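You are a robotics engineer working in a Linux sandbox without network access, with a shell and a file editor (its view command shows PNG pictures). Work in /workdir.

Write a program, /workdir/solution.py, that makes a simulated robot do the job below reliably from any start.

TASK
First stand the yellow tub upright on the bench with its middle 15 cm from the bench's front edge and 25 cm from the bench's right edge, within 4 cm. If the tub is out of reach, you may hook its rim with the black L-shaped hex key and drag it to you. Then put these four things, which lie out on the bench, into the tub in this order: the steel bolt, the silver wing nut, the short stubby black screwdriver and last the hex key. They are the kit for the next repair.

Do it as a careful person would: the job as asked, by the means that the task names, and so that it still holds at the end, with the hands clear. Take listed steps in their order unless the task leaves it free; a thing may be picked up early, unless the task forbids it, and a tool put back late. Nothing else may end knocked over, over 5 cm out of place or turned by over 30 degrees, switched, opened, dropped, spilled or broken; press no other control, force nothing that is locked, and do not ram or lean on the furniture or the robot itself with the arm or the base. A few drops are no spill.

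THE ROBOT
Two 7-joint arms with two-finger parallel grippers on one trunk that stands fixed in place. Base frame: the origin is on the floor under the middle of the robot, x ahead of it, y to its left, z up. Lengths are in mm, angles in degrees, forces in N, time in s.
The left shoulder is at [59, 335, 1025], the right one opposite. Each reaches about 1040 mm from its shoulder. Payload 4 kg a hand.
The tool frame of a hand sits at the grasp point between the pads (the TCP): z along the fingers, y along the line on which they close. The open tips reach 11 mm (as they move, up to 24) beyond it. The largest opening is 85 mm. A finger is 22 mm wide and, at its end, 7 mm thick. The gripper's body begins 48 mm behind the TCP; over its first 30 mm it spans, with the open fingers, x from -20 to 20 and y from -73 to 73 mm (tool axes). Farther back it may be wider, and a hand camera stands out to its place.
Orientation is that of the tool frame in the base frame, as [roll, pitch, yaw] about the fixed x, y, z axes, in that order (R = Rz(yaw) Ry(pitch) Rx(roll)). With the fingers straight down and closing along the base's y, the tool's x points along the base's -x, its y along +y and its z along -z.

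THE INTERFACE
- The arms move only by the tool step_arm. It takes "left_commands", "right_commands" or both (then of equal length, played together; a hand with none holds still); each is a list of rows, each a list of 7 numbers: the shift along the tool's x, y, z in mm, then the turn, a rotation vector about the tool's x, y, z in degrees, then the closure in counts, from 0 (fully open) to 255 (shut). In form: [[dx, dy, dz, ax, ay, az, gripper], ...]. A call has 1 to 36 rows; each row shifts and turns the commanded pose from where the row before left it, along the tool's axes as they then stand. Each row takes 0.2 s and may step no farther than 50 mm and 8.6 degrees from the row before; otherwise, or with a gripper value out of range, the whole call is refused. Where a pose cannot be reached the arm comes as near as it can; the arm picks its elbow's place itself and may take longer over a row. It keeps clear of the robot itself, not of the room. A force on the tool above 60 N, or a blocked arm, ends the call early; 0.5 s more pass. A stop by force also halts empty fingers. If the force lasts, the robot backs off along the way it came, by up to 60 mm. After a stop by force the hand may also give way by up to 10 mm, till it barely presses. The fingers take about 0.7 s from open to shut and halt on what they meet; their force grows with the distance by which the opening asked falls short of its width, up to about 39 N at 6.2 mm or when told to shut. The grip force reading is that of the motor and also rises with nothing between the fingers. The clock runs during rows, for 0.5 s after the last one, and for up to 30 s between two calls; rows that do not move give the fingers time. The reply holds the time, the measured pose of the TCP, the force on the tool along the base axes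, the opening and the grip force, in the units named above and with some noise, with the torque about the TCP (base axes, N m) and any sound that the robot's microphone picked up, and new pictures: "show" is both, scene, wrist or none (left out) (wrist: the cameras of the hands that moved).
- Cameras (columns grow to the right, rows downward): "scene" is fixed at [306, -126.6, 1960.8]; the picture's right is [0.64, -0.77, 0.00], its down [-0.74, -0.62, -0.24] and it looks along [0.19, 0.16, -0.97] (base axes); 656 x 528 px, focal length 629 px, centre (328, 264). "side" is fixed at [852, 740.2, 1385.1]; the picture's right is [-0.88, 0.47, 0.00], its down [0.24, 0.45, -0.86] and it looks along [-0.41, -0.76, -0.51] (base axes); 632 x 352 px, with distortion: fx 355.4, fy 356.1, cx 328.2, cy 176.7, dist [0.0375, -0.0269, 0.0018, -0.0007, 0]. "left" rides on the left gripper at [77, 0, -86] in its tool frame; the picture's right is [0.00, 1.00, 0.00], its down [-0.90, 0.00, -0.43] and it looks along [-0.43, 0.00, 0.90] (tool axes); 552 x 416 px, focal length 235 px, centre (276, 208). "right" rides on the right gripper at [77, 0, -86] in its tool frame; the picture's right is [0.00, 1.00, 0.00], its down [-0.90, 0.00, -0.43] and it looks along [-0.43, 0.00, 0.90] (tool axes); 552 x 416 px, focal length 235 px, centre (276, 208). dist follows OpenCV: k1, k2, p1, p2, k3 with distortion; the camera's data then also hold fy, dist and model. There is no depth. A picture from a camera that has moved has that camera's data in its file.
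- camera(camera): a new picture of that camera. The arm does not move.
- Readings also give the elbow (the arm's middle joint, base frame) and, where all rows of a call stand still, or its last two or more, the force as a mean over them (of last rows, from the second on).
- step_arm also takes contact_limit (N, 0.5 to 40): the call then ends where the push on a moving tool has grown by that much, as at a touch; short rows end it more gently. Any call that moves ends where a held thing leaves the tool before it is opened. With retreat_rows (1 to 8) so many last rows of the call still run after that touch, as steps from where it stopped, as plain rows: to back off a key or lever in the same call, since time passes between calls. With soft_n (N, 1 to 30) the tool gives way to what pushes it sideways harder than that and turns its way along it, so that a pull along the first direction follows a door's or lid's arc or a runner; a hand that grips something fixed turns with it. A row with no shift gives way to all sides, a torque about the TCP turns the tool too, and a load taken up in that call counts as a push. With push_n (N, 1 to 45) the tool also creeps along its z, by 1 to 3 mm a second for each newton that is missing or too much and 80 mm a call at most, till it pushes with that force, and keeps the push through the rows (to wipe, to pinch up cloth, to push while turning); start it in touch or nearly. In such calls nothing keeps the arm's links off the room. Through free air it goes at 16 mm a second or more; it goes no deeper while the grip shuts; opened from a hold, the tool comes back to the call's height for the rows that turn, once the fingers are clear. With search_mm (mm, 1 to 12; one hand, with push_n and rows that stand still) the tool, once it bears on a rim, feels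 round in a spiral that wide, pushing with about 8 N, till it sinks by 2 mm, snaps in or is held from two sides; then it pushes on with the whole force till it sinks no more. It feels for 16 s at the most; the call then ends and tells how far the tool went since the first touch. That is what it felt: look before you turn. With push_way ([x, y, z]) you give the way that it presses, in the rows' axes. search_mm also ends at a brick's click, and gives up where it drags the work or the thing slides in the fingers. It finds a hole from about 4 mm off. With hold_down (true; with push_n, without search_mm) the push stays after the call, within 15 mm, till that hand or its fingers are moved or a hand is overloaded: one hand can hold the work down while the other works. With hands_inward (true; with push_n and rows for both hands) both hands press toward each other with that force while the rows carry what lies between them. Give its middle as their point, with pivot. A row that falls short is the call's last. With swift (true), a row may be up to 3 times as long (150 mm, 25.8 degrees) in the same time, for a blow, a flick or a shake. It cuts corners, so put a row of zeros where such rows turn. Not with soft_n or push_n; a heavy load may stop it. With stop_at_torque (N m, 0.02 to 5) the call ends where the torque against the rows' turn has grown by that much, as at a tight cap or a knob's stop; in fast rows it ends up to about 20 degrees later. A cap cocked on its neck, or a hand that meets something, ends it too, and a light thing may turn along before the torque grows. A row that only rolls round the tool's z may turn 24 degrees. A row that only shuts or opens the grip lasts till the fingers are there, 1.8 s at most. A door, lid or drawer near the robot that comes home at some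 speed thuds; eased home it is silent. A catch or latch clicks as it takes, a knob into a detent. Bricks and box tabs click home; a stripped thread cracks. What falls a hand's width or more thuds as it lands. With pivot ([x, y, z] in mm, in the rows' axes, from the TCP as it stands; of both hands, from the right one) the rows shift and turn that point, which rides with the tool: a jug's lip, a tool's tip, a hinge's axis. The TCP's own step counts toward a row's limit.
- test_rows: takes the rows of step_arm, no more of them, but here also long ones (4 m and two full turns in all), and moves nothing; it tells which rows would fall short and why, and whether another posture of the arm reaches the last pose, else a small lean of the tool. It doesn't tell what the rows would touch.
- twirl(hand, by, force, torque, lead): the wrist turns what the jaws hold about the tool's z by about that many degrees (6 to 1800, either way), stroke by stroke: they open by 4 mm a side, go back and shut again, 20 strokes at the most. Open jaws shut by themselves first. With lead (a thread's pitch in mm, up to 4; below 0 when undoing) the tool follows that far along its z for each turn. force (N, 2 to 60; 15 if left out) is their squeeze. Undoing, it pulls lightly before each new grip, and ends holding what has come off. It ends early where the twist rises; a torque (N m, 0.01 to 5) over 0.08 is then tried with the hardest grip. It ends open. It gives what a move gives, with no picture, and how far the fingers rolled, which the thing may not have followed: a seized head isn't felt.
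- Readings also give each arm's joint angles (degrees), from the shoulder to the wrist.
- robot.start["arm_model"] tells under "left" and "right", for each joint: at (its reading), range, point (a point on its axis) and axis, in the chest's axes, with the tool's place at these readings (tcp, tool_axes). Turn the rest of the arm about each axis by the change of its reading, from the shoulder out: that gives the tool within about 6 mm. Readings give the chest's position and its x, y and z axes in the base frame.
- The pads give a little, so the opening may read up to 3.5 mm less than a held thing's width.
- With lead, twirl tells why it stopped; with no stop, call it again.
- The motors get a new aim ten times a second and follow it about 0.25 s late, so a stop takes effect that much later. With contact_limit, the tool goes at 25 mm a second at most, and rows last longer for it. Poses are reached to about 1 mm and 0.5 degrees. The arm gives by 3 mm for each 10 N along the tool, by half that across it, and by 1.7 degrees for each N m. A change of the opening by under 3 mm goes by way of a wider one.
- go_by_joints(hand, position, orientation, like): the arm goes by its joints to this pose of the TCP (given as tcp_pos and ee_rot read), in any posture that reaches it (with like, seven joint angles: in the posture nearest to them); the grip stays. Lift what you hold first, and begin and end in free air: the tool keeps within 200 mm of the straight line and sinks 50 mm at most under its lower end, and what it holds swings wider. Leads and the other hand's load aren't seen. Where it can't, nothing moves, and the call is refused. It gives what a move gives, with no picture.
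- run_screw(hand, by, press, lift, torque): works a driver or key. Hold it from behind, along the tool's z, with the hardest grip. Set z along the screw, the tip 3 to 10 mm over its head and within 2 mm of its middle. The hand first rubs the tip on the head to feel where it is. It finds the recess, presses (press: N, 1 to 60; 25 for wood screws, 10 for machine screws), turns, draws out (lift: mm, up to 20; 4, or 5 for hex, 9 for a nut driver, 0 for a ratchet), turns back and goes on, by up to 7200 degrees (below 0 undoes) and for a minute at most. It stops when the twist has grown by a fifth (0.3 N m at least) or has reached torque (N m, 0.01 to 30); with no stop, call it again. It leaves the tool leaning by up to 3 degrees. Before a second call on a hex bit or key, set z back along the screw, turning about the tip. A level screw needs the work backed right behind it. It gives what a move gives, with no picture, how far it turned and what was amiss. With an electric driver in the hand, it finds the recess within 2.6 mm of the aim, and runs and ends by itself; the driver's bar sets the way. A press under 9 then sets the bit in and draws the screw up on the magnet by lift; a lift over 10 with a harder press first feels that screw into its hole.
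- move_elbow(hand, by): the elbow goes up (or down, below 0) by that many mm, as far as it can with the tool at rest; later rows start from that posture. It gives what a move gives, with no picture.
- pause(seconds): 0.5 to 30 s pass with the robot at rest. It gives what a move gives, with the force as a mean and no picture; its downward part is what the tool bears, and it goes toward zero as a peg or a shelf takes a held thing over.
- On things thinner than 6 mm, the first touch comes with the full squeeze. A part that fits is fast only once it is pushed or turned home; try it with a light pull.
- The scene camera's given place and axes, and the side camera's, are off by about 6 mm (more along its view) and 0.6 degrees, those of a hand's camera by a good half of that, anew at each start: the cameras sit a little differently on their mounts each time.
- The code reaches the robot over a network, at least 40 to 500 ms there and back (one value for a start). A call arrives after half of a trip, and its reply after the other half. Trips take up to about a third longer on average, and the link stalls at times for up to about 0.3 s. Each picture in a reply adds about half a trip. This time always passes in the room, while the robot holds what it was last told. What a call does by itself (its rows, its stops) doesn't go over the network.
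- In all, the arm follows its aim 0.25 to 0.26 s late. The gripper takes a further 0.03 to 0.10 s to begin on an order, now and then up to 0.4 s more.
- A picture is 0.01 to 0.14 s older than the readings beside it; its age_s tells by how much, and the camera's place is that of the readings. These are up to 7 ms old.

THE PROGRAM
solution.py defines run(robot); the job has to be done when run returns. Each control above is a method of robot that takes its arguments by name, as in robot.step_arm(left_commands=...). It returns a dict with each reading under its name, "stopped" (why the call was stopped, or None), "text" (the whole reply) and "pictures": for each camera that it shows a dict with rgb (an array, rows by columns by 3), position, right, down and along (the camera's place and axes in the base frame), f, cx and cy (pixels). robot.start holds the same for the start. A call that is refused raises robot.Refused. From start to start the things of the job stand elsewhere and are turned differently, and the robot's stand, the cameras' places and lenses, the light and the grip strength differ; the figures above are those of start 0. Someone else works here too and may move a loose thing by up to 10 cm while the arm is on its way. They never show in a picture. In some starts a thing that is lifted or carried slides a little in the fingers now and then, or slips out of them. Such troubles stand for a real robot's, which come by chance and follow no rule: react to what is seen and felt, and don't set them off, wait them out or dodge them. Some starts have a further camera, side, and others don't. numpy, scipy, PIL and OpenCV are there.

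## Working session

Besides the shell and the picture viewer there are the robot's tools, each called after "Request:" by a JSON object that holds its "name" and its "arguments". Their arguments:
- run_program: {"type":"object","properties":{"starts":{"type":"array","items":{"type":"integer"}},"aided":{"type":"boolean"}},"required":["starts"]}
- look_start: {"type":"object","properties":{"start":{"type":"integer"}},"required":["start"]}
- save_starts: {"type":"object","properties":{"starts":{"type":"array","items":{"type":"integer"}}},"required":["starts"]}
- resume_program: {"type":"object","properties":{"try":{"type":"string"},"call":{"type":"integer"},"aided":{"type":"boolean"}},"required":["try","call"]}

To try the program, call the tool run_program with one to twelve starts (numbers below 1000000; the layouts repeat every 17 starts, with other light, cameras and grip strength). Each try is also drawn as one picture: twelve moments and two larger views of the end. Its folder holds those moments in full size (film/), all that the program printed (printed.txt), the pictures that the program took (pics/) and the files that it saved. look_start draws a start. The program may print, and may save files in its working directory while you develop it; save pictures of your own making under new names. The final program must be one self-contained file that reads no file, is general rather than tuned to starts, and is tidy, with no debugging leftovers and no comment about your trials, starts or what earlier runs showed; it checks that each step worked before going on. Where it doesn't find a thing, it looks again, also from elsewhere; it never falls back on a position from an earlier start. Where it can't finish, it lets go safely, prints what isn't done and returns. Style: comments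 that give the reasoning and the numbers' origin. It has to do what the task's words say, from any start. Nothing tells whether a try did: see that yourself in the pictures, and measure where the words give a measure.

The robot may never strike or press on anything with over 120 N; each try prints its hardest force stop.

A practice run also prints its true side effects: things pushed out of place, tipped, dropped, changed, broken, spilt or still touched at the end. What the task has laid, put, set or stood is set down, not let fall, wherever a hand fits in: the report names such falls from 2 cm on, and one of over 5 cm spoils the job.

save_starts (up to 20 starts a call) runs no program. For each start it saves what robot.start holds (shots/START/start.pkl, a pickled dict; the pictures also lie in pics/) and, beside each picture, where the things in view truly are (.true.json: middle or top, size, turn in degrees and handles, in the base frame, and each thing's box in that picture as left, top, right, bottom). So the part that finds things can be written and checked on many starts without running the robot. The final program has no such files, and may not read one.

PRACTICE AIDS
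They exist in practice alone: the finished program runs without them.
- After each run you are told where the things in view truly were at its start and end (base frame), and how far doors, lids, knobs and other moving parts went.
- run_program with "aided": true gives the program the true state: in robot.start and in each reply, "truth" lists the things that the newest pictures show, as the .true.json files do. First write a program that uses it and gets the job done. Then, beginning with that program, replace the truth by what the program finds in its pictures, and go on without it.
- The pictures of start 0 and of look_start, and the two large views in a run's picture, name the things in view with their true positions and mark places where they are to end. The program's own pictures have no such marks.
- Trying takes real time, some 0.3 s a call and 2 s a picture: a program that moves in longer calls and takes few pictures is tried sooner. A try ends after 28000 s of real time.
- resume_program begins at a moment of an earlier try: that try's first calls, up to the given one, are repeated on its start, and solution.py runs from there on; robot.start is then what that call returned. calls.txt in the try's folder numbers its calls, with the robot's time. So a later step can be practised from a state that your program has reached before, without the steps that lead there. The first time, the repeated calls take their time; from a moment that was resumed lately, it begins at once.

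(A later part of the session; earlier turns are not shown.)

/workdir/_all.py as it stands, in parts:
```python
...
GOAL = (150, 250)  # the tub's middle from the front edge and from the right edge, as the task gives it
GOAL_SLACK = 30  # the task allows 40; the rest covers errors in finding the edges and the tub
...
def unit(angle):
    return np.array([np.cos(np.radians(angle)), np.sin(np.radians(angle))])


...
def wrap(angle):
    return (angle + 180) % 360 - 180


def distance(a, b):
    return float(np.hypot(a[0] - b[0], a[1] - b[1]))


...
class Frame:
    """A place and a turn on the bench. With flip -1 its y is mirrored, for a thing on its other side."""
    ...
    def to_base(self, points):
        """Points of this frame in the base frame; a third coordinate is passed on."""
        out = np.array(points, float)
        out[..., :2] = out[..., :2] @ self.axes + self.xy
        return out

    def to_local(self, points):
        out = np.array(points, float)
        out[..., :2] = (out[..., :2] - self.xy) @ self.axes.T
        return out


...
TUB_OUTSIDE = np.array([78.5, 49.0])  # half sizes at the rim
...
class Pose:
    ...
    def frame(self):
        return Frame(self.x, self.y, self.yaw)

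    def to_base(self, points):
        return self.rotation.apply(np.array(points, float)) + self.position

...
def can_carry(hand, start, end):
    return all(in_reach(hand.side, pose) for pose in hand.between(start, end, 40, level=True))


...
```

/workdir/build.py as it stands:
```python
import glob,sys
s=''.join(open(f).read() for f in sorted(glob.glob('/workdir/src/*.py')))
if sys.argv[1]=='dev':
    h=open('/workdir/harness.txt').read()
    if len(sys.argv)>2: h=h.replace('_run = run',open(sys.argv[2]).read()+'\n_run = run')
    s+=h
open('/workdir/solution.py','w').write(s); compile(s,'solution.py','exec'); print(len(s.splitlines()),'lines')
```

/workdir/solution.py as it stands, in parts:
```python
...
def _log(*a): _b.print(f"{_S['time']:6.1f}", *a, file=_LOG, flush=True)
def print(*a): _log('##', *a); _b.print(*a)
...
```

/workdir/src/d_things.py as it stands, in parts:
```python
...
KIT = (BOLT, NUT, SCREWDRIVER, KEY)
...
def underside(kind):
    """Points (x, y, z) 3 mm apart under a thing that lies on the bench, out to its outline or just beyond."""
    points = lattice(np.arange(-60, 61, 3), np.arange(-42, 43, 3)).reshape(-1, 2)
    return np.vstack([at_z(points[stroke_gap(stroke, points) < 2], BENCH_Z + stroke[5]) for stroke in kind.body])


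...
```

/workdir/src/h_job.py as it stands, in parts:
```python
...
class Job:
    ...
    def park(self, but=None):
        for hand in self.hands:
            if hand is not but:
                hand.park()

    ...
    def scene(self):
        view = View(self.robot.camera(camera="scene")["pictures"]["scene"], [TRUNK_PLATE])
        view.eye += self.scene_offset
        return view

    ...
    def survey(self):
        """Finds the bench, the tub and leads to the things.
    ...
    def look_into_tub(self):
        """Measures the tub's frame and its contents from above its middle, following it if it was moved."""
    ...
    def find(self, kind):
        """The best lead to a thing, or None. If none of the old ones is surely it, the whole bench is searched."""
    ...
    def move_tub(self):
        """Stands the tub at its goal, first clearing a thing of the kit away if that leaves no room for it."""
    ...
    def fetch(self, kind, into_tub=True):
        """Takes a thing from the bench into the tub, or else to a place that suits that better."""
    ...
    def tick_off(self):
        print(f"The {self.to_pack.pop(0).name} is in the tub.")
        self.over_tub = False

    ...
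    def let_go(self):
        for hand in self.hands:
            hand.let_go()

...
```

```bash
cd /workdir && python3 sum2.py runs/017_start{49,50,51,63} | cut -c1-420
```

```text
===== runs/017_start49 [' 405.7 real 1074.1623446941376 cpu 138.995477985']
 corner [F(356,-352,0) 120]; corner [F(356,-350,-0) 108]; bolt 0.64/0.39; wing 0.85/0.65t; scre 0.74/0.54; hex 0.84/0.57; tub(mis 1.71 A0 ERR 1.0 -0 at [412 123]);
93.3 MOVE_TUB: plan 11.7 r lean 10,0 w3/36 dz 0; seen -0.63/0.56/2.6; grip 3.1; way 56 12x11/42x8; low@6.7; tub(mis 1.69 A0 ERR 0.3 -0 at [169 250]);
124.4 FETCH BOLT: ex 0.78  ERR bolt [1.30 2.3] 2; plan 9.7 r lean 0,0 w10/30 dz 4; low 0.68/0.67; grip 9.7; way 0 22x2/36x1/39x1/82x9; seen -1.43/0.30/0.83; low@2.4; tub(mis 1.68 A537 ERR 0.8 0 at [168 247]); IN;
166.1 FETCH WING NUT: ex 0.83  ERR wing nut [1.13 1.36] 0; plan 17.0 l lean 0,0 w12.5/32.5 dz 4; low 0.69/0.69; grip 12.7; way 0 22x8/37x1/44x1/82x9; seen -0.65/0.93/1.98; low@2.5; tub(mis 1.97 A841 ERR 1.5 1 at [170 248]); IN;
222.7 FETCH SCREWDRIVER: ex 0.77  ERR screwdriver [2.5 -1.11] -1; plan 25.6 r lean -12,0 w6/26 dz 12; low 0.68/0.68; grip 6.0; way 9 22x4/52x2/82x10; !!stopped in row 12 (right hand): the held thing left the tool; the commanded pose is now the measured one']; ##  the load slipped out of the fingers.; tub(mis 1.53 A826 ERR 0.8 0 at [168 247]);
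269.2 FETCH SCREWDRIVER: ex 0.71  ERR screwdriver [2.6 0.35] 4 tilt 22; plan 25.4 r lean 0,0 w6/26 dz 18; low 0.63/0.63; grip 5.9; way 7 22x1/52x9/82x3; seen -0.33/1.59/2.0; tub(mis 1.62 A2475 ERR 0.8 0 at [169 247]); IN;
317.1 FETCH HEX KEY: ex 0.95  ERR hex key [-0.15 1.49] 0; plan 25.0 r lean 0,0 w8.5/28.5 dz 26; low 0.86/0.86; grip 8.6; way 26 22x10/35x1/82x10; !!stopped in row 8 (right hand): the held thing left the tool; the commanded pose is now the measured one']; ##  the load slipped out of the fingers.; tub(mis 1.55 A2478 ERR 0.4 0 at [169 247]);
353.3 FETCH HEX KEY: ex 0.91  ERR hex key [1.12 1.27] 0; plan 24.8 r lean 0,0 w8.5/28.5 dz 26; low 0.84/0.84; grip 8.7; way 55 22x8/28x1/35x1/36x1/82x7; seen 0.57/0.94/1.49; tub(mis 1.56 A3232 ERR 0.6 -1 at [165 247]); IN; ## The tub stands at its place with the kit in it.;
===== runs/017_start50 [' 269.6 real 857.0725936889648 cpu 124.604372856']
 corner [F(78,-502,-45) 158]; corner [F(78,-502,-45) 107]; bolt 0.90/0.37; wing 0.78/0.59t; scre 0.74/0.58; hex 0.86/0.58; tub(mis 1.52 A0 ERR 1.4 0 at [496 120]);
72.9 MOVE_TUB: plan 5.2 r lean 0,0 w3/36 dz 0; seen -1.21/-0.26/1.73; grip 3.1; way 0 12x24; low@6.6; tub(mis 1.37 A0 ERR 1.5 0 at [145 245]);
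100.8 FETCH BOLT: ex 0.86  ERR bolt [4.3 -0.02] 1; plan 8.5 r lean 0,0 w10/30 dz 4; low 0.55/0.54; grip 9.7; way 2 22x2/35x1/82x9; seen -1.66/-0.23/1.72; low@2.4; tub(mis 1.34 A582 ERR 0.8 -0 at [141 247]); IN;
139.4 FETCH WING NUT: ex 0.82  ERR wing nut [0.15 -0.01] 0; plan 13.7 r lean 0,0 w12.5/32.5 dz 4; low 0.71/0.71; grip 12.4; way 0 22x8/44x1/82x6; seen -2.4/-0.51/1.04; !!stopped in row 3 (right hand): the held thing left the tool; the commanded pose is now the measured one']; ##  the load slipped out of the fingers.; tub(mis 1.43 A850 ERR 1.0 -0 at [141 247]); IN;
180.8 FETCH SCREWDRIVER: ex 0.79  ERR screwdriver [1.62 0.08] -1; plan 24.6 r lean 0,0 w6/26 dz 18; low 0.56/0.56; grip 6.0; way 3 22x13/35x1/41x1/79x1/82x8; seen 0.36/0.78/3.4; tub(mis 1.37 A2517 ERR 0.6 -0 at [141 247]); IN;
225.1 FETCH HEX KEY: ex 0.92  ERR hex key [-0.14 0.89] -1; plan 20.3 r lean 0,0 w8.5/28.5 dz 22; low 0.88/0.88; grip 8.9; way 11 22x13/35x1/41x1/82x7; seen -0.56/0.29/0.88; low@7.6; tub(mis 1.39 A3016 ERR 1.2 0 at [140 245]); IN; ## The tub stands at its place with the kit in it.;
===== runs/017_start51 [' 456.3 real 1124.946079492569 cpu 154.1559643']
 corner [F(312,-300,0) 117]; corner [F(310,-300,0) 116]; bolt 0.72/0.47; wing 0.77/0.70t; scre 0.72/0.52; hex 0.80/0.59; tub(mis 1.21 A0 ERR 1.2 0 at [397 93]);
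88.1 MOVE_TUB: plan 4.3 r lean 0,0 w3/36 dz 0; seen -0.84/0.14/2.4; grip 3.1; way 87 12x21; low@6.9; tub(mis 1.17 A0 ERR 1.4 0 at [149 249]);
117.3 FETCH BOLT: ex 0.75  ERR bolt [3.9 0.05] 2; plan 10.3 r lean 0,0 w10/30 dz 4; low 0.55/0.55; grip 9.8; way 0 22x9/82x7; !!stopped in row 14 (right hand): the held thing left the tool; the commanded pose is now the measured one']; ##  the load slipped out of the fingers.; tub(mis 1.06 A0 ERR 1.3 0 at [149 249]);
149.5 FETCH BOLT: ex 0.75  ERR bolt [3.1 -0.26] 1; plan 9.6 r lean 0,0 w10/30 dz 4; low 0.59/0.59; grip 9.3; way 0 39x1/82x7; seen -1.34/-0.75/1.00; low@3.1; tub(mis 1.11 A622 ERR 1.3 0 at [149 249]); IN;
187.2 FETCH WING NUT: ex 0.77  ERR wing nut [0.91 0.05] 0; plan 16.1 l lean 0,0 w12.5/32.5 dz 4; low 0.65/0.65; grip 12.4; way 47 22x13/29x1/30x7/44x1/82x6; ##  the load slipped out of the fingers.; tub(mis 0.86 A576 ERR 0.2 0 at [148 250]);
229.0 FETCH WING NUT: ex 0.74  ERR wing nut [1.22 1.51] 6; plan 16.3 l lean 0,0 w12.5/32.5 dz 4; low 0.68/0.68; grip 12.8; way 42 22x13/29x1/30x7/39x1/82x7; !!stopped in row 10 (left hand): the held thing left the tool; the commanded pose is now the measured one']; ##  the load slipped out of the fingers.; tub(mis 0.97 A585 ERR 0.2 0 at [148 250]);
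267.9 FETCH WING NUT: ex 0.85t  ERR wing nut [0.26 2.7] -4 tilt 114; plan 16.4 l lean 0,0 w13/33 dz 4; low 0.63t/0.63t; grip 17.2; way 31 22x11/30x8/82x7; seen -2.3/-0.39/1.68; low@2.6; tub(mis 1.02 A834 ERR 0.2 0 at [148 249]); IN;
325.3 FETCH SCREWDRIVER: ex 0.77  ERR screwdriver [3.0 -0.23] -1; plan 22.8 r lean 0,0 w6/26 dz 18; low 0.75/0.75; grip 6.1; way 0 22x3/36x1/41x1/82x7; seen -1.28/0.76/1.32; tub(mis 1.12 A2543 ERR 1.5 1 at [149 249]); IN;
370.4 FETCH HEX KEY: ex 0.95  ERR hex key [-0.47 -0.26] -0; plan 21.1 l lean 12,0 w8.5/28.5 dz 22; low 0.87/0.87; grip 8.6; way 9 22x6/35x1/82x7; !!stopped in row 11 (left hand): the held thing left the tool; the commanded pose is now the measured one']; ##  the load slipped out of the fingers.; tub(mis 0.92 A2487 ERR 0.3 0 at [148 250]);
410.1 FETCH HEX KEY: ex 0.92  ERR hex key [-2.3 -0.01] 1; plan 21.3 l lean 12,0 w8.5/28.5 dz 22; low 0.89/0.90; grip 8.8; way 6 22x2/35x1/82x7; seen -0.24/0.36/0.94; tub(mis 0.91 A3243 ERR 0.4 0 at [148 250]); IN; ## The tub stands at its place with the kit in it.;
===== runs/017_start63 [' 378.2 real 1029.086839914322 cpu 133.399913816']
 corner [F(355,-349,0) 114]; corner [F(361,-349,0) 91]; bolt 0.79/0.43; wing 0.84/0.61t; scre 0.59/0.56; hex 0.70/0.53; tub(mis 1.51 A0 ERR 0.7 -0 at [370 138]);
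94.2 MOVE_TUB: plan 5.1 r lean 0,0 w3/36 dz 0; seen 0.25/1.53/2.3; grip 3.1; way 136 12x22/42x3; low@9.0; tub(mis 1.61 A0 ERR 1.1 -0 at [152 250]);
126.6 FETCH BOLT: ex 0.85  ERR bolt [4.4 -0.29] 1; plan 12.3 l lean 0,0 w10/30 dz 4; low 0.65/0.64; grip 9.6; way 41 22x6/31x1/52x1/82x4; seen -1.17/0.69/2.6; low@3.8; tub(mis 1.77 A525 ERR 2.1 0 at [154 251]); IN;
178.8 FETCH WING NUT: ex 0.81  ERR wing nut [-0.23 0.03] 1; plan 15.4 l lean 0,0 w12.5/32.5 dz 4; low 0.62/0.62; grip 12.2; way 11 22x12/82x7; seen -2.4/-0.78/1.33; low@3.4; tub(mis 1.76 A774 ERR 1.8 0 at [153 251]); IN;
225.2 FETCH SCREWDRIVER: UNWIND; ex 0.74  ERR screwdriver [2.4 -0.62] -0; plan 23.3 r lean 0,0 w6/26 dz 18; low 0.60/0.60; grip 6.1; way 10 22x3/32x1/38x1/79x1/82x7; seen -0.11/0.87/2.5; tub(mis 1.53 A2468 ERR 0.8 0 at [154 252]); IN;
286.6 FETCH HEX KEY: ex 0.86  ERR hex key [-1.10 -0.31] 0; plan 22.2 l lean 0,0 w8.5/28.5 dz 23; low 0.01/0.16; ##  the hex key is no longer where it was.; tub(mis 1.92 A2369 ERR 2.0 0 at [153 251]);
322.2 FETCH HEX KEY: ex 0.92  ERR hex key [-1.49 0.69] 0; plan 23.0 l lean 0,0 w8.5/28.5 dz 23; low 0.86/0.86; grip 8.8; way 0 22x5/82x19; seen 0.39/0.92/1.34; tub(mis 1.94 A2976 ERR 1.5 1 at [156 248]); IN; ## The tub stands at its place with the kit in it.;
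```

```bash
cd /workdir && cat > hook_b.py <<'E'
def _put_tub(J, place):
    global tub_places
    keep = tub_places; tub_places = lambda *a: [(0, place), (0, replace(place, yaw=place.yaw + 180))]
    try:
        for _ in range(4):
            try:
                J.let_go(); J.look_into_tub()
                if distance(J.tub.xy, place.xy) < 7: return
                J.move_tub()
            except Setback as e: _log('## hook setback', e)
    finally: tub_places = keep
def _put_thing(J, kind, frames):
    global free_spot
    keep = free_spot
    def spot(hand, bench, heights):
        thing = J.leads[kind][0].frame; g = hand.pose
        for f in frames(thing.flip):
            x, y = f.to_base(thing.to_local(g.frame.xy)); p = replace(g, x=x, y=y, yaw=g.yaw + f.yaw - thing.yaw)
            if can_carry(hand, g, p): return p
        return keep(hand, bench, heights)
    free_spot = spot
    try:
        for _ in range(4):
            try: J.let_go(); J.fetch(kind, into_tub=False); break
            except Setback as e: _log('## hook setback', e)
        J.let_go(); lead = J.find(kind); J.leads[kind].insert(0, lead); return lead
    finally: free_spot = keep
def run(robot):
    J = Job(robot); J.survey(); home = J.tub
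    rng = np.random.default_rng(int(robot.start['left_tcp_pos'][0])); goal = J.bench.to_base(GOAL)
    for kind in KIT:
        on_goal = rng.random() < 0.2
        place = Frame(*goal, J.bench.yaw + rng.choice([0, 90]) + rng.uniform(-10, 10)); gap = rng.uniform(4, 14)
        way = J.bench.yaw + rng.choice([90, -90, 180]); way = place.yaw + 90 * round(wrap(way - place.yaw) / 90)
        turn = rng.choice([90, 90, 0, 45]); along = rng.uniform(-25, 25)
        def frames(flip):
            for yaw in (way + turn, way + turn + 180):
                pts = Frame(0, 0, yaw, flip).to_base(underside(kind))[:, :2] @ unit(way)
                half = TUB_OUTSIDE[0] if abs(wrap(way - place.yaw)) % 180 < 1 or abs(wrap(way - place.yaw)) > 179 else TUB_OUTSIDE[1]
                yield Frame(*(goal + unit(way + 90) * along + (0 if on_goal else unit(way) * (half + gap - pts.min() - 2))), yaw, flip)
        _log('## HOOK', kind.name, 'on goal' if on_goal else f'gap {gap:.0f} way {way:.0f} turn {turn}')
        _put_tub(J, home); _put_thing(J, kind, frames)
        if not on_goal: _put_tub(J, place)
        _log('## HOOK go')
        try:
            for _ in range(9):
                try:
                    J.let_go(); covered = J.contents.sum(); J.look_into_tub()
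                    if J.over_tub and J.contents.sum() - covered > kind.area: J.tick_off()
                    if kind not in J.to_pack: break
                    J.move_tub() if distance(J.tub.xy, goal) > GOAL_SLACK else J.fetch(kind)
                except Setback as e: print(f'Looking again, because {e}')
        except Unfinished as e: print('UNFINISHED', e)
        if kind in J.to_pack: J.to_pack.remove(kind)
    J.let_go(); J.park()
E
cat > hook_c.py <<'E'
exec(open('/dev/null').read()) if False else None
E
python3 - <<'E'
b=open('/workdir/hook_b.py').read()
c='''
_run_b = run
def _run_c(robot):
    global TUB_GRIPS, tub_grasps
    J = Job(robot); J.survey(); home = J.tub; goal = J.bench.to_base(GOAL)
    rng = np.random.default_rng(int(robot.start['left_tcp_pos'][0])); G, TG = list(TUB_GRIPS), tub_grasps
    for mode in ('ledge', 'notch', 'tilt30', 'tilt50', 'ledge tilt30', 'notch tilt30'):
        _put_tub(J, replace(home, yaw=home.yaw + rng.uniform(-25, 25) + (90 if 'e t' in mode or 'h t' in mode else 0)))
        _log('## HOOK', mode)
        TUB_GRIPS = [g for g in G if g.x < -70] if 'ledge' in mode else [g for g in G if g.x > 70] if 'notch' in mode else G
        least = int(mode[-2:]) if 'tilt' in mode else 0
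        tub_grasps = lambda *a: [p for p in TG(*a) if abs(p.grasp.tilt) >= least]
        try:
            for _ in range(3):
                try:
                    J.let_go(); J.look_into_tub()
                    if distance(J.tub.xy, goal) < GOAL_SLACK: break
                    J.move_tub()
                except Setback as e: print(f'Looking again, because {e}')
        except Unfinished as e: print('UNFINISHED', e)
        TUB_GRIPS, tub_grasps = G, TG
    J.let_go(); J.park()
def run(robot):
    Job(robot).scene(); x = _S['now']['parts tub']['centre'][0]
    return _run_c(robot) if x in (779, 864) else _run_b(robot)
'''
open('/workdir/hook_c.py','w').write(b+c)
E
python3 build.py dev hook_c.py
```

```text
1604 lines
```

Request:
{"name": "run_program", "arguments": {"starts": [55,64,53,56,58,60], "aided": true}}

```text
start 55: the program ran to its end; ended at 390 s after 192 calls; force stops 0; side effects: none; picture: runs/018_start55/film.png
truly, at the start (base frame, mm): parts tub middle [779.0, -201.0, 835.0], turned -61.0 degrees; bolt middle [421.0, 212.0, 809.0], turned -47.0 degrees; wing nut middle [554.0, 188.0, 810.0], turned -27.0 degrees; stubby screwdriver middle [519.0, -253.0, 816.0], turned 39.0 degrees; large hex key middle [578.0, 314.0, 804.0], turned -124.0 degrees; fan plug middle [666.0, 264.0, 807.0], turned 11.0 degrees; fan lock ring middle [665.0, 275.0, 808.0], turned to 360.0 degrees (shut 0.0, open 360.0)
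truly, at the end (base frame, mm): parts tub middle [509.0, -50.0, 835.0], turned -140.0 degrees; bolt middle [421.0, 212.0, 809.0], turned -47.0 degrees; wing nut middle [554.0, 188.0, 810.0], turned -27.0 degrees; stubby screwdriver middle [519.0, -253.0, 816.0], turned 39.0 degrees; large hex key middle [578.0, 314.0, 804.0], turned -124.0 degrees; down arrow button middle [713.0, 575.0, 855.0], slid to -0.0 (shut 0.0, open 1.0); heater lead middle [695.0, 622.0, 805.0]; power button middle [713.0, 523.0, 855.0], slid to -0.0 (shut 0.0, open 1.0)
truly, parts that move: fan lock ring turns from 0 (shut) to 360 (open) degrees: 360 at the start, 360 to 360 on the way, 360 at the end; fan rotor turns from 0 (shut) to 360 (open) degrees: -0 at the start, -0 to -0 on the way, -0 at the end; bottom third small parts cabinet drawer slides from 0 (shut) to 125 (open) mm: 0 at the start, 0 to 0 on the way, 0 at the end; bottom right small parts cabinet drawer slides from 0 (shut) to 125 (open) mm: 0 at the start, 0 to 0 on the way, 0 at the end; third third small parts cabinet drawer slides from 0 (shut) to 125 (open) mm: 0 at the start, 0 to 0 on the way, 0 at the end; third right small parts cabinet drawer slides from 0 (shut) to 125 (open) mm: 0 at the start, 0 to 0 on the way, 0 at the end; bottom second small parts cabinet drawer slides from 0 (shut) to 125 (open) mm: 0 at the start, 0 to 0 on the way, 0 at the end; heater lock ring turns from 0 (shut) to 360 (open) degrees: 0 at the start, 0 to 0 on the way, 0 at the end
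UNFINISHED no hand can take the tub to its place

start 64: the program crashed; ended at 143 s after 50 calls; force stops 0; side effects: none; picture: runs/018_start64/film.png
truly, at the start (base frame, mm): parts tub middle [864.0, -243.0, 835.0], turned 66.0 degrees; work bench top [800.0, 550.0, 800.0], turned -90.0 degrees; bolt middle [616.0, 259.0, 809.0], turned -77.0 degrees; wing nut middle [695.0, 168.0, 810.0], turned 101.0 degrees; stubby screwdriver middle [461.0, -234.0, 816.0], turned -139.0 degrees; large hex key middle [519.0, 312.0, 804.0], turned 164.0 degrees
truly, at the end (base frame, mm): parts tub middle [558.0, -49.0, 835.0], turned 59.0 degrees; work bench top [800.0, 550.0, 800.0], turned -90.0 degrees; bolt middle [616.0, 259.0, 809.0], turned -77.0 degrees; wing nut middle [695.0, 168.0, 810.0], turned 101.0 degrees; stubby screwdriver middle [461.0, -234.0, 816.0], turned -139.0 degrees; large hex key middle [519.0, 312.0, 804.0], turned 164.0 degrees; pencil middle [837.0, -62.0, 804.0], turned -4.0 degrees; fan lead middle [832.0, 68.0, 802.0]; fan plug middle [716.0, 264.0, 807.0], turned 11.0 degrees; fan lock ring middle [715.0, 275.0, 808.0], turned to 360.0 degrees (shut 0.0, open 360.0)
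truly, parts that move: fan lock ring turns from 0 (shut) to 360 (open) degrees: 360 at the start, 360 to 360 on the way, 360 at the end; fan rotor turns from 0 (shut) to 360 (open) degrees: -0 at the start, -0 to -0 on the way, -0 at the end; bottom third small parts cabinet drawer slides from 0 (shut) to 125 (open) mm: 0 at the start, 0 to 0 on the way, 0 at the end; bottom right small parts cabinet drawer slides from 0 (shut) to 125 (open) mm: 0 at the start, 0 to 0 on the way, 0 at the end; third third small parts cabinet drawer slides from 0 (shut) to 125 (open) mm: 0 at the start, 0 to 0 on the way, 0 at the end; third right small parts cabinet drawer slides from 0 (shut) to 125 (open) mm: 0 at the start, 0 to 0 on the way, 0 at the end; sensor housing slides from 0 (shut) to 0 (open) mm: 0 at the start, 0 to 0 on the way, 0 at the end; unit button slides from 0 (shut) to 2 (open) mm: -0 at the start, -0 to -0 on the way, -0 at the end
Traceback (most recent call last):
  File "solution.py", line 1601, in run
    try: _run(_Robot(robot))
         ~~~~^^^^^^^^^^^^^^^
  File "solution.py", line 1595, in run
    return _run_c(robot) if x in (779, 864) else _run_b(robot)
           ~~~~~~^^^^^^^
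  File "solution.py", line 1578, in _run_c
    _put_tub(J, replace(home, yaw=home.yaw + rng.uniform(-25, 25) + (90 if 'e t' in mode or 'h t' in mode else 0)))
    ~~~~~~~~^^^^^^^^^^^^^^^^^^^^^^^^^^^^^^^^^^^^^^^^^^^^^^^^^^^^^^^^^^^^^^^^^^^^^^^^^^^^^^^^^^^^^^^^^^^^^^^^^^^^^^^
  File "solution.py", line 1524, in _put_tub
    J.move_tub()
    ~~~~~~~~~~^^
  File "solution.py", line 1479, in w
    try: r = fn(*a, **k)
             ~~^^^^^^^^^
  File "solution.py", line 1286, in move_tub
    raise Unfinished("no hand can take the tub to its place")
<run_path>.Unfinished: no hand can take the tub to its place

start 53: the program crashed; ended at 997 s after 487 calls; force stops 0; side effects: large hex key on the floor; large hex key was dropped, not set down; picture: runs/018_start53/film.png
truly, at the start (base frame, mm): parts tub middle [746.0, -235.0, 835.0], turned -91.0 degrees; bolt middle [574.0, 198.0, 809.0], turned -86.0 degrees; wing nut middle [386.0, 238.0, 810.0], turned 133.0 degrees; stubby screwdriver middle [458.0, -216.0, 816.0], turned -34.0 degrees; large hex key middle [454.0, 154.0, 804.0], turned 28.0 degrees; fan plug middle [616.0, 264.0, 807.0], turned 11.0 degrees
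truly, at the end (base frame, mm): parts tub middle [746.0, -236.0, 835.0], turned -90.0 degrees; bolt middle [716.0, -233.0, 812.0], turned -176.0 degrees; wing nut middle [710.0, -252.0, 814.0], turned -10.0 degrees; stubby screwdriver middle [762.0, -250.0, 820.0], turned 175.0 degrees; large hex key middle [376.0, -142.0, 4.0], turned 136.0 degrees; pencil middle [724.0, -62.0, 804.0], turned -4.0 degrees; steel parts dish middle [974.0, -210.0, 821.0], turned -90.0 degrees; nut middle [982.0, -192.0, 818.0], turned -70.0 degrees; marker pen middle [934.0, -90.0, 809.0], turned -20.0 degrees; fan lead middle [732.0, 68.0, 802.0]; bolt middle [991.0, -12.0, 1020.0], turned 0.0 degrees; heater lead middle [645.0, 622.0, 805.0]; bottom right small parts cabinet drawer middle [1015.0, 4.0, 1029.0], slid to 0.0 (shut 0.0, open 125.0); thermostat middle [670.0, 550.0, 828.0], turned -90.0 degrees; third right small parts cabinet drawer middle [1015.0, 4.0, 1102.0], slid to 0.0 (shut 0.0, open 125.0)
truly, parts that move: fan rotor turns from 0 (shut) to 360 (open) degrees: -0 at the start, -0 to -0 on the way, -0 at the end; bottom right small parts cabinet drawer slides from 0 (shut) to 125 (open) mm: 0 at the start, 0 to 0 on the way, 0 at the end; third right small parts cabinet drawer slides from 0 (shut) to 125 (open) mm: 0 at the start, 0 to 0 on the way, 0 at the end; bottom third small parts cabinet drawer slides from 0 (shut) to 125 (open) mm: 0 at the start, 0 to 0 on the way, 0 at the end; fan lock ring turns from 0 (shut) to 360 (open) degrees: 360 at the start, 360 to 360 on the way, 360 at the end; sensor housing slides from 0 (shut) to 0 (open) mm: 0 at the start, 0 to 0 on the way, 0 at the end; unit button slides from 0 (shut) to 2 (open) mm: -0 at the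 start, -0 to -0 on the way, -0 at the end; heater lock ring turns from 0 (shut) to 360 (open) degrees: 0 at the start, 0 to 0 on the way, 0 at the end
Looking again, because the load slipped out of the fingers
Looking again, because the bolt is no longer where it was
The bolt is in the tub.
The wing nut is in the tub.
The screwdriver is in the tub.
Traceback (most recent call last):
  File "solution.py", line 1601, in run
    try: _run(_Robot(robot))
         ~~~~^^^^^^^^^^^^^^^
  File "solution.py", line 1595, in run
    return _run_c(robot) if x in (779, 864) else _run_b(robot)
                                                 ~~~~~~^^^^^^^
  File "solution.py", line 1558, in run
    if not on_goal: _put_tub(J, place)
                    ~~~~~~~~^^^^^^^^^^
  File "solution.py", line 1524, in _put_tub
    J.move_tub()
    ~~~~~~~~~~^^
  File "solution.py", line 1479, in w
    try: r = fn(*a, **k)
             ~~^^^^^^^^^
  File "solution.py", line 1277, in move_tub
    if lead.margin > -2 * DOUBT and distance(lead.frame.xy, goal) < 230}
       ^^^^^^^^^^^
AttributeError: 'NoneType' object has no attribute 'margin'

start 56: the program ran to its end; ended at 861 s after 368 calls; force stops 0; side effects: none; picture: runs/018_start56/film.png
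truly, at the start (base frame, mm): parts tub middle [686.0, -190.0, 835.0], turned -8.0 degrees; work bench top [800.0, 550.0, 800.0], turned -90.0 degrees; bolt middle [619.0, 224.0, 809.0], turned 21.0 degrees; wing nut middle [536.0, 418.0, 810.0], turned 32.0 degrees; stubby screwdriver middle [452.0, -216.0, 816.0], turned -117.0 degrees; large hex key middle [459.0, 183.0, 804.0], turned 177.0 degrees; fan plug middle [716.0, 264.0, 807.0], turned 11.0 degrees; fan lock ring middle [715.0, 275.0, 808.0], turned to 360.0 degrees (shut 0.0, open 360.0)
truly, at the end (base frame, mm): parts tub middle [557.0, -52.0, 835.0], turned 8.0 degrees; work bench top [800.0, 550.0, 800.0], turned -90.0 degrees; bolt middle [572.0, -105.0, 813.0], turned -174.0 degrees; wing nut middle [558.0, -76.0, 815.0], turned 33.0 degrees; stubby screwdriver middle [560.0, -36.0, 820.0], turned -111.0 degrees; large hex key middle [551.0, -44.0, 809.0], turned -71.0 degrees
truly, parts that move: fan lock ring turns from 0 (shut) to 360 (open) degrees: 360 at the start, 360 to 360 on the way, 360 at the end; fan rotor turns from 0 (shut) to 360 (open) degrees: -0 at the start, -0 to -0 on the way, -0 at the end; sensor housing slides from 0 (shut) to 0 (open) mm: 0 at the start, 0 to 0 on the way, 0 at the end; unit button slides from 0 (shut) to 2 (open) mm: -0 at the start, -0 to -0 on the way, -0 at the end; heater lock ring turns from 0 (shut) to 360 (open) degrees: 0 at the start, 0 to 0 on the way, 0 at the end; power button slides from 0 (shut) to 1 (open) mm: -0 at the start, -0 to -0 on the way, -0 at the end; settings button slides from 0 (shut) to 1 (open) mm: -0 at the start, -0 to -0 on the way, -0 at the end; down arrow button slides from 0 (shut) to 1 (open) mm: -0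 at the start, -0 to -0 on the way, -0 at the end
Looking again, because the bolt is no longer where it was
The bolt is in the tub.
The wing nut is in the tub.
The screwdriver is in the tub.
The hex key is in the tub.

start 58: the program ran to its end; ended at 813 s after 409 calls; force stops 0; side effects: none; picture: runs/018_start58/film.png
truly, at the start (base frame, mm): parts tub middle [756.0, -230.0, 835.0], turned -90.0 degrees; bolt middle [520.0, 213.0, 809.0], turned -75.0 degrees; wing nut middle [386.0, 127.0, 810.0], turned -61.0 degrees; stubby screwdriver middle [399.0, -286.0, 816.0], turned 170.0 degrees; large hex key middle [599.0, 80.0, 804.0], turned -114.0 degrees; fan plug middle [666.0, 214.0, 807.0], turned 11.0 degrees; fan lock ring middle [665.0, 225.0, 808.0], turned to 360.0 degrees (shut 0.0, open 360.0); pencil middle [696.0, -112.0, 804.0], turned -4.0 degrees; fan lead middle [782.0, 18.0, 802.0]
truly, at the end (base frame, mm): parts tub middle [510.0, -100.0, 835.0], turned -90.0 degrees; bolt middle [457.0, -105.0, 813.0], turned -111.0 degrees; wing nut middle [487.0, -105.0, 814.0], turned -69.0 degrees; stubby screwdriver middle [537.0, -100.0, 820.0], turned -118.0 degrees; large hex key middle [509.0, -84.0, 809.0], turned -41.0 degrees; heater lead middle [695.0, 572.0, 805.0]
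truly, parts that move: fan lock ring turns from 0 (shut) to 360 (open) degrees: 360 at the start, 360 to 360 on the way, 360 at the end; fan rotor turns from 0 (shut) to 360 (open) degrees: -0 at the start, -0 to -0 on the way, -0 at the end; heater lock ring turns from 0 (shut) to 360 (open) degrees: 0 at the start, 0 to 0 on the way, 0 at the end; unit button slides from 0 (shut) to 2 (open) mm: -0 at the start, -0 to -0 on the way, -0 at the end; sensor housing slides from 0 (shut) to 0 (open) mm: 0 at the start, 0 to 0 on the way, 0 at the end; power button slides from 0 (shut) to 1 (open) mm: -0 at the start, -0 to -0 on the way, -0 at the end; settings button slides from 0 (shut) to 1 (open) mm: -0 at the start, -0 to -0 on the way, -0 at the end; down arrow button slides from 0 (shut) to 1 (open) mm: -0 at the start, -0 to -0 on the way, -0 at the end
The bolt is in the tub.
Looking again, because the load slipped out of the fingers
The wing nut is in the tub.
The screwdriver is in the tub.
Looking again, because the load slipped out of the fingers
The hex key is in the tub.

start 60: the program ran to its end; ended at 904 s after 413 calls; force stops 0; side effects: none; picture: runs/018_start60/film.png
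truly, at the start (base frame, mm): parts tub middle [762.0, -212.0, 835.0], turned 104.0 degrees; bolt middle [459.0, 64.0, 809.0], turned -2.0 degrees; wing nut middle [397.0, 300.0, 810.0], turned -122.0 degrees; stubby screwdriver middle [445.0, -254.0, 816.0], turned 25.0 degrees; large hex key middle [446.0, 190.0, 804.0], turned 175.0 degrees; fan plug middle [666.0, 264.0, 807.0], turned 11.0 degrees; fan lock ring middle [665.0, 275.0, 808.0], turned to 360.0 degrees (shut 0.0, open 360.0)
truly, at the end (base frame, mm): parts tub middle [509.0, -50.0, 835.0], turned -80.0 degrees; bolt middle [446.0, -65.0, 812.0], turned 101.0 degrees; wing nut middle [474.0, -52.0, 815.0], turned -90.0 degrees; stubby screwdriver middle [526.0, -54.0, 820.0], turned 159.0 degrees; large hex key middle [516.0, -47.0, 809.0], turned -157.0 degrees; heater lead middle [695.0, 622.0, 805.0]
truly, parts that move: fan lock ring turns from 0 (shut) to 360 (open) degrees: 360 at the start, 360 to 360 on the way, 360 at the end; fan rotor turns from 0 (shut) to 360 (open) degrees: -0 at the start, -0 to -0 on the way, -0 at the end; heater lock ring turns from 0 (shut) to 360 (open) degrees: 0 at the start, 0 to 0 on the way, 0 at the end; power button slides from 0 (shut) to 1 (open) mm: -0 at the start, -0 to -0 on the way, -0 at the end; settings button slides from 0 (shut) to 1 (open) mm: -0 at the start, -0 to -0 on the way, -0 at the end; down arrow button slides from 0 (shut) to 1 (open) mm: -0 at the start, -0 to -0 on the way, -0 at the end; up arrow button slides from 0 (shut) to 1 (open) mm: -0 at the start, -0 to -0 on the way, -0 at the end; bottom right small parts cabinet drawer slides from 0 (shut) to 125 (open) mm: 0 at the start, 0 to 0 on the way, 0 at the end
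The bolt is in the tub.
The wing nut is in the tub.
The screwdriver is in the tub.
The hex key is in the tub.
```

```bash
cd /workdir && python3 sum2.py runs/018_start{55,64} | cut -c1-330 | grep -v "^  \|Traceback"; grep -n "hex key\|carry\|grip\|lower" runs/018_start53/log.txt | sed -n '/fetch hex/,$p' | head -24 | cut -c1-200
```

```text
===== runs/018_start55 [' 390.1 real 908.8507263660431 cpu 114.194236525']
 corner [F(360,-301,0) 151]; corner [F(358,-301,-0) 82]; bolt 0.79/0.50; wing 0.79/0.62t; scre 0.68/0.61; hex 0.80/0.57; tub(mis 1.70 A0 ERR 1.1 0 at [421 101]); tub(mis 1.66 A0 ERR 1.1 0 at [422 102]); ## HOOK ledge; tub(mis 1.58 A0 ERR 1.0 0 at [421 101]);
95.3 MOVE_TUB: plan None; ## UNFINISHED no hand can take the tub to its place; tub(mis 1.60 A0 ERR 0.9 0 at [421 101]); ## HOOK notch; tub(mis 1.63 A0 ERR 0.7 0 at [421 102]);
99.5 MOVE_TUB: plan 9.9 r lean 0,0 w3/36 dz 0; seen -0.74/1.61/2.8; grip 3.5; way 41 12x17; low@6.9; tub(mis 1.32 A0 ERR 0.1 -0 at [149 249]); tub(mis 1.41 A0 ERR 0.3 0 at [149 250]);
131.7 MOVE_TUB: plan 6.9 r lean 10,0 w3/36 dz 0; seen -0.17/0.78/1.53; grip 3.3; way 41 12x20; low@6.5; tub(mis 1.69 A0 ERR 1.3 0 at [423 102]); ## HOOK tilt30; tub(mis 1.62 A0 ERR 1.2 1 at [423 102]);
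161.4 MOVE_TUB: plan 8.8 r lean 30,0 w3/36 dz 0; seen -0.45/0.40/2.2; grip 3.2; way 40 12x20; low@6.5; tub(mis 1.43 A0 ERR 0.5 -0 at [151 251]); tub(mis 1.24 A0 ERR 0.4 -0 at [151 250]);
193.6 MOVE_TUB: plan 6.5 r lean 10,0 w3/36 dz 0; seen -1.32/1.25/2.2; grip 3.0; way 41 12x21; low@6.2; tub(mis 1.54 A0 ERR 0.6 -0 at [421 101]); ## HOOK tilt50; tub(mis 1.54 A0 ERR 0.6 -0 at [421 101]);
223.3 MOVE_TUB: plan 11.3 r lean 50,0 w3/36 dz 0; seen -0.15/0.25/2.1; grip 3.3; way 37 12x20; low@5.5; tub(mis 1.34 A0 ERR 1.4 -0 at [153 250]); tub(mis 1.31 A0 ERR 1.2 -0 at [153 250]);
255.2 MOVE_TUB: plan 7.3 r lean 0,0 w3/36 dz 0; seen -0.57/0.18/0.68; grip 3.3; way 20 12x16; low@6.3; tub(mis 1.43 A0 ERR 1.6 0 at [422 100]); ## HOOK ledge tilt30; tub(mis 1.41 A0 ERR 1.4 0 at [422 100]);
285.0 MOVE_TUB: plan 13.4 r lean 30,0 w3/36 dz 0; seen 0.00/0.51/0.60; grip 3.3; way 21 12x19; low@6.2; tub(mis 1.26 A0 ERR 1.7 0 at [152 249]); tub(mis 1.21 A0 ERR 1.4 0 at [152 249]);
314.9 MOVE_TUB: plan 7.8 r lean 0,0 w3/36 dz 0; seen -0.04/1.38/2.3; grip 3.3; way 40 12x18; low@7.2; tub(mis 1.45 A0 ERR 1.7 -0 at [421 103]); ## HOOK notch tilt30; tub(mis 1.47 A0 ERR 1.8 -0 at [421 103]);
348.5 MOVE_TUB: plan 11.3 r lean 30,0 w3/36 dz None; seen 1.14/1.39/2.3; grip 3.2; way 23 12x21; low@5.0; tub(mis 1.26 A0 ERR 2.4 -0 at [151 250]); UNWIND;
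===== runs/018_start64 [' 142.6 real 452.40956234931946 cpu 100.069178851']
 corner [F(403,-299,-0) 159]; corner [F(403,-297,-1) 95]; bolt 0.77/0.38; wing 0.74/0.64t; scre 0.67/0.48; hex 0.82/0.57; tub(mis 1.73 A0 ERR 1.7 -1 at [459 60]); tub(mis 1.78 A0 ERR 1.8 -1 at [458 60]); ## HOOK ledge; tub(mis 1.76 A0 ERR 1.7 -1 at [458 60]);
103.7 MOVE_TUB: plan 12.6 r lean 20,0 w3/36 dz 0; seen -0.36/0.30/0.67; grip 3.1; way 0 12x22; low@6.5; tub(mis 1.67 A0 ERR 1.4 0 at [150 250]); tub(mis 1.84 A0 ERR 1.9 0 at [150 251]);
<run_path>.Unfinished: no hand can take the tub to its place

 142.6 real 452.40956234931946 cpu 100.069178851
;
581: 758.9 fetch hex key
582: 758.9 examine hex key [465 138]
584: 763.9       sight hex key 120 [0.81 F(463,138,30)]
585: 763.9       sight hex key 5 [0.94 F(462,138,28)]
586: 763.9       sight hex key 5 [0.94 F(462,138,28)]
587: 763.9   examine  => [0.94 F(462,138,28)] ERR hex key [-0.33 -0.50] 0 tilt 0
588: 763.9   plan_fetch hex key F(462,138,28) => Plan(30.3 right P(455,134,824.0|28,0,0) open 28.5 w 8.5 -> P(724,-224,851.0|-10,0,0)) 
589: 776.7   lower right P(455,134,849.0|28,0,0) => -2.3 P(452,133,846.7|28,0,-0) w 28.7 F [0.2, 0.3, -0.2]
591: 776.7       sight hex key 5 [0.93 F(462,138,28)]
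592: 776.7       sight hex key 100 [0.93 F(462,138,28)]
593: 779.2   lower right P(455,134,823.0|28,0,0) => 1.00 P(456,134,824.0|28,-0,-0) w 28.7 F [-0.1, -0.4, -0.3]
596: 781.2   grip right Load(8.5) => None P(456,134,824.3|28,-0,0) w 8.6 F [1.0, -0.2, 0.4]
597: 781.2   carrying_way right P(326,-33,824.3|176,-0,0) F(312,-301,0) => [21] WAY bend 0 lifts 22x21
598: 783.0       TRUTH large hex key [456, 154, 826] 28.0 tilt 0 [823.0, 830.0]
599: 788.1       TRUTH large hex key [316, -49, 824] 175.0 tilt 0 [820.0, 828.0]
600: 789.3   carry right [21] => None P(326,-32,845.4|176,-0,0) w 8.6 F [-0.7, 0.2, 0.1]
602: 791.1       TRUTH large hex key [317, -49, 804] 176.0 tilt 0 [800.0, 807.0]
604: 791.1   lower right P(326,-33,821.3|176,-0,0) => 3.0 P(326,-33,824.3|176,-0,0) w 8.6 F [0.5, -1.2, 1.1]
605: 792.6       TRUTH large hex key [372, -145, 6] 137.0 tilt 175 [-1.0, 13.0]
607: 795.2       TRUTH large hex key [376, -142, 4] 136.0 tilt 180 [0.0, 7.0]
610: 795.2 examine hex key [326 -33]
612: 802.9       sight hex key 120 [0.05 F(308,59,90,m)]
613: 802.9       sight hex key 5 [0.00 F(314,59,88,m)]
614: 802.9       sight hex key 5 [0.11 F(308,56,90,m)]
```

```bash
cd /workdir && python3 - <<'E'
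import subprocess,re
for s in (53,56,58,60):
    t=subprocess.run(['python3','sum2.py',f'runs/018_start{s}'],capture_output=True,text=True).stdout
    print('==',s)
    t=t.replace('\n',' ')
    for m in re.finditer(r'## HOOK ((?:bolt|wing|screw|hex)[^;]*);.*?## HOOK go;(.*?)(?=## HOOK|$)',t):
        x=re.sub(r'(tub\(.*?\); |seen \S+ |ERR .*?\] \S+|way [^;]*; |low \S+ |!!.*?\]; )','',m[2]); print(' *',m[1],'->',x[:420])
E
```

```text
== 53
 * bolt gap 8 way -84 turn 90 ->  219.8 FETCH BOLT: ex 0.70   tilt 60; plan 39.4 r lean 38,0 w57/77 dz 8; grip 57.2; ##  the load slipped out of the fingers; 252.3 FETCH BOLT: ex 0.68   tilt 60; plan None; 255.6 MOVE_TUB: plan 28.1 r lean 0,0 w3/36 dz 0; grip 3.3; low@5.3; 283.7 FETCH BOLT: ex 0.76   tilt 60; plan 22.8 r lean 0,0 w57/77 dz 4; ##  the bolt is no longer where it was; 309.1 FETCH BOLT: ex 0.75   tilt 60; plan 23.0 l lean 0,0 w57/77 dz 
 * wing nut gap 6 way 96 turn 90 ->  484.0 FETCH WING NUT: ex 0.74   plan None; 487.4 MOVE_TUB: plan 15.8 r lean 0,0 w3/36 dz 0; grip 3.3; low@8.5; 524.7 FETCH WING NUT: ex 0.78   plan 26.0 r lean -12,0 w38/58 dz 4; grip 37.2; low@2.3; IN; 
 * screwdriver gap 7 way 189 turn 90 ->  684.4 FETCH SCREWDRIVER: ex 0.71   plan 42.9 r lean -25,-12 w6/17 dz 18; grip 5.7; low@2.2; IN; 
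== 56
 * bolt gap 7 way -186 turn 0 ->  184.9 FETCH BOLT: ex 0.73   plan 10.0 r lean 0,0 w10/30 dz 4; ##  the bolt is no longer where it was; 210.3 FETCH BOLT: ex 0.70   plan 13.7 r lean 0,0 w10/30 dz 4; UNWIND; grip 9.7; low@2.3; IN; 
 * wing nut gap 5 way 99 turn 90 ->  409.1 FETCH WING NUT: ex 0.69   plan None; 413.3 MOVE_TUB: plan 16.8 r lean 0,0 w3/36 dz 0; grip 3.0; low@7.4; 449.0 FETCH WING NUT: ex 0.73   plan 25.3 l lean 12,0 w12.5/23.5 dz 4; UNWIND; grip 12.5; low@3.5; IN; 
 * screwdriver gap 14 way 274 turn 90 ->  644.5 FETCH SCREWDRIVER: ex 0.67   plan 26.5 r lean -12,0 w6/26 dz 15; grip 6.2; IN; 
 * hex key gap 12 way 188 turn 45 ->  809.6 FETCH HEX KEY: ex 0.83   plan 24.3 r lean 0,0 w8.5/28.5 dz 26; grip 8.8; IN; 
== 58
 * bolt gap 12 way 98 turn 0 ->  168.4 FETCH BOLT: ex 0.86   plan 10.8 r lean 0,0 w10/30 dz 4; grip 9.6; low@3.9; IN; 
 * wing nut on goal ->  283.7 MOVE_TUB: 283.7 FETCH WING NUT: ex 0.79   plan 17.5 r lean 0,0 w12.5/32.5 dz 4; grip 12.7; ASIDE; ##  the load slipped out of the fingers; 320.9 MOVE_TUB: plan 5.3 r lean 0,0 w3/36 dz 0; grip 3.0; low@8.0; 347.5 FETCH WING NUT: ex 0.81   plan 16.3 l lean 0,0 w12.5/32.5 dz 4; grip 12.5; low@2.9; IN; 
 * screwdriver gap 9 way 81 turn 90 ->  514.1 FETCH SCREWDRIVER: ex 0.78   plan None; 517.3 MOVE_TUB: plan 25.1 r lean 0,0 w3/36 dz 0; grip 3.3; low@7.5; 547.3 FETCH SCREWDRIVER: ex 0.80   plan 26.3 r lean -12,-12 w6/26 dz 4; grip 6.2; low@4.6; IN; 
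 * hex key on goal ->  661.5 MOVE_TUB: 661.5 FETCH HEX KEY: ex 0.96   plan 23.9 r lean 12,0 w8.5/28.5 dz 22; grip 8.8; ASIDE; low@11.3; 700.7 MOVE_TUB: plan 5.3 r lean 0,0 w3/36 dz 0; grip 3.2; low@5.1; 726.2 FETCH HEX KEY: ex 0.91   plan 21.9 l lean 12,0 w8.5/28.5 dz 22; grip 9.1; ##  the load slipped out of the fingers; 765.5 FETCH HEX KEY: ex 0.94   plan 22.0 l lean 12,0 w8.5/28.5 dz 22; grip 8.8; low@2.9; IN; 
== 60
 * bolt gap 7 way -88 turn 45 ->  188.5 FETCH BOLT: ex 0.68   plan 31.7 r lean 38,0 w10/30 dz 14; grip 9.4; IN; 
 * wing nut gap 10 way -98 turn 45 ->  368.8 FETCH WING NUT: ex 0.70   plan None; 372.5 MOVE_TUB: plan 11.0 l lean 0,0 w3/36 dz 0; grip 3.3; low@6.1; 417.2 FETCH WING NUT: ex 0.74   plan 14.2 r lean 0,0 w12.5/32.5 dz 4; grip 12.2; low@2.4; IN; 
 * screwdriver on goal ->  560.8 MOVE_TUB: 560.8 FETCH SCREWDRIVER: ex 0.82   plan 31.6 r lean 12,0 w6/26 dz 16; grip 6.4; ASIDE; 608.0 MOVE_TUB: plan 5.8 r lean 0,0 w3/36 dz 0; grip 3.0; low@5.4; 639.8 FETCH SCREWDRIVER: ex 0.76   tilt 22; plan 25.4 r lean 0,0 w6/26 dz 18; grip 6.0; IN; 
 * hex key on goal ->  785.6 MOVE_TUB: 785.6 FETCH HEX KEY: ex 0.90   plan 24.7 r lean 12,0 w8.5/28.5 dz 22; grip 8.1; ASIDE; low@5.9; 827.2 MOVE_TUB: plan 6.3 r lean 10,0 w3/36 dz 0; low@2.8; grip 3.1; low@10.1; 856.3 FETCH HEX KEY: ex 0.92   plan 22.9 r lean 0,0 w8.5/28.5 dz 24; grip 8.6; IN; 
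```

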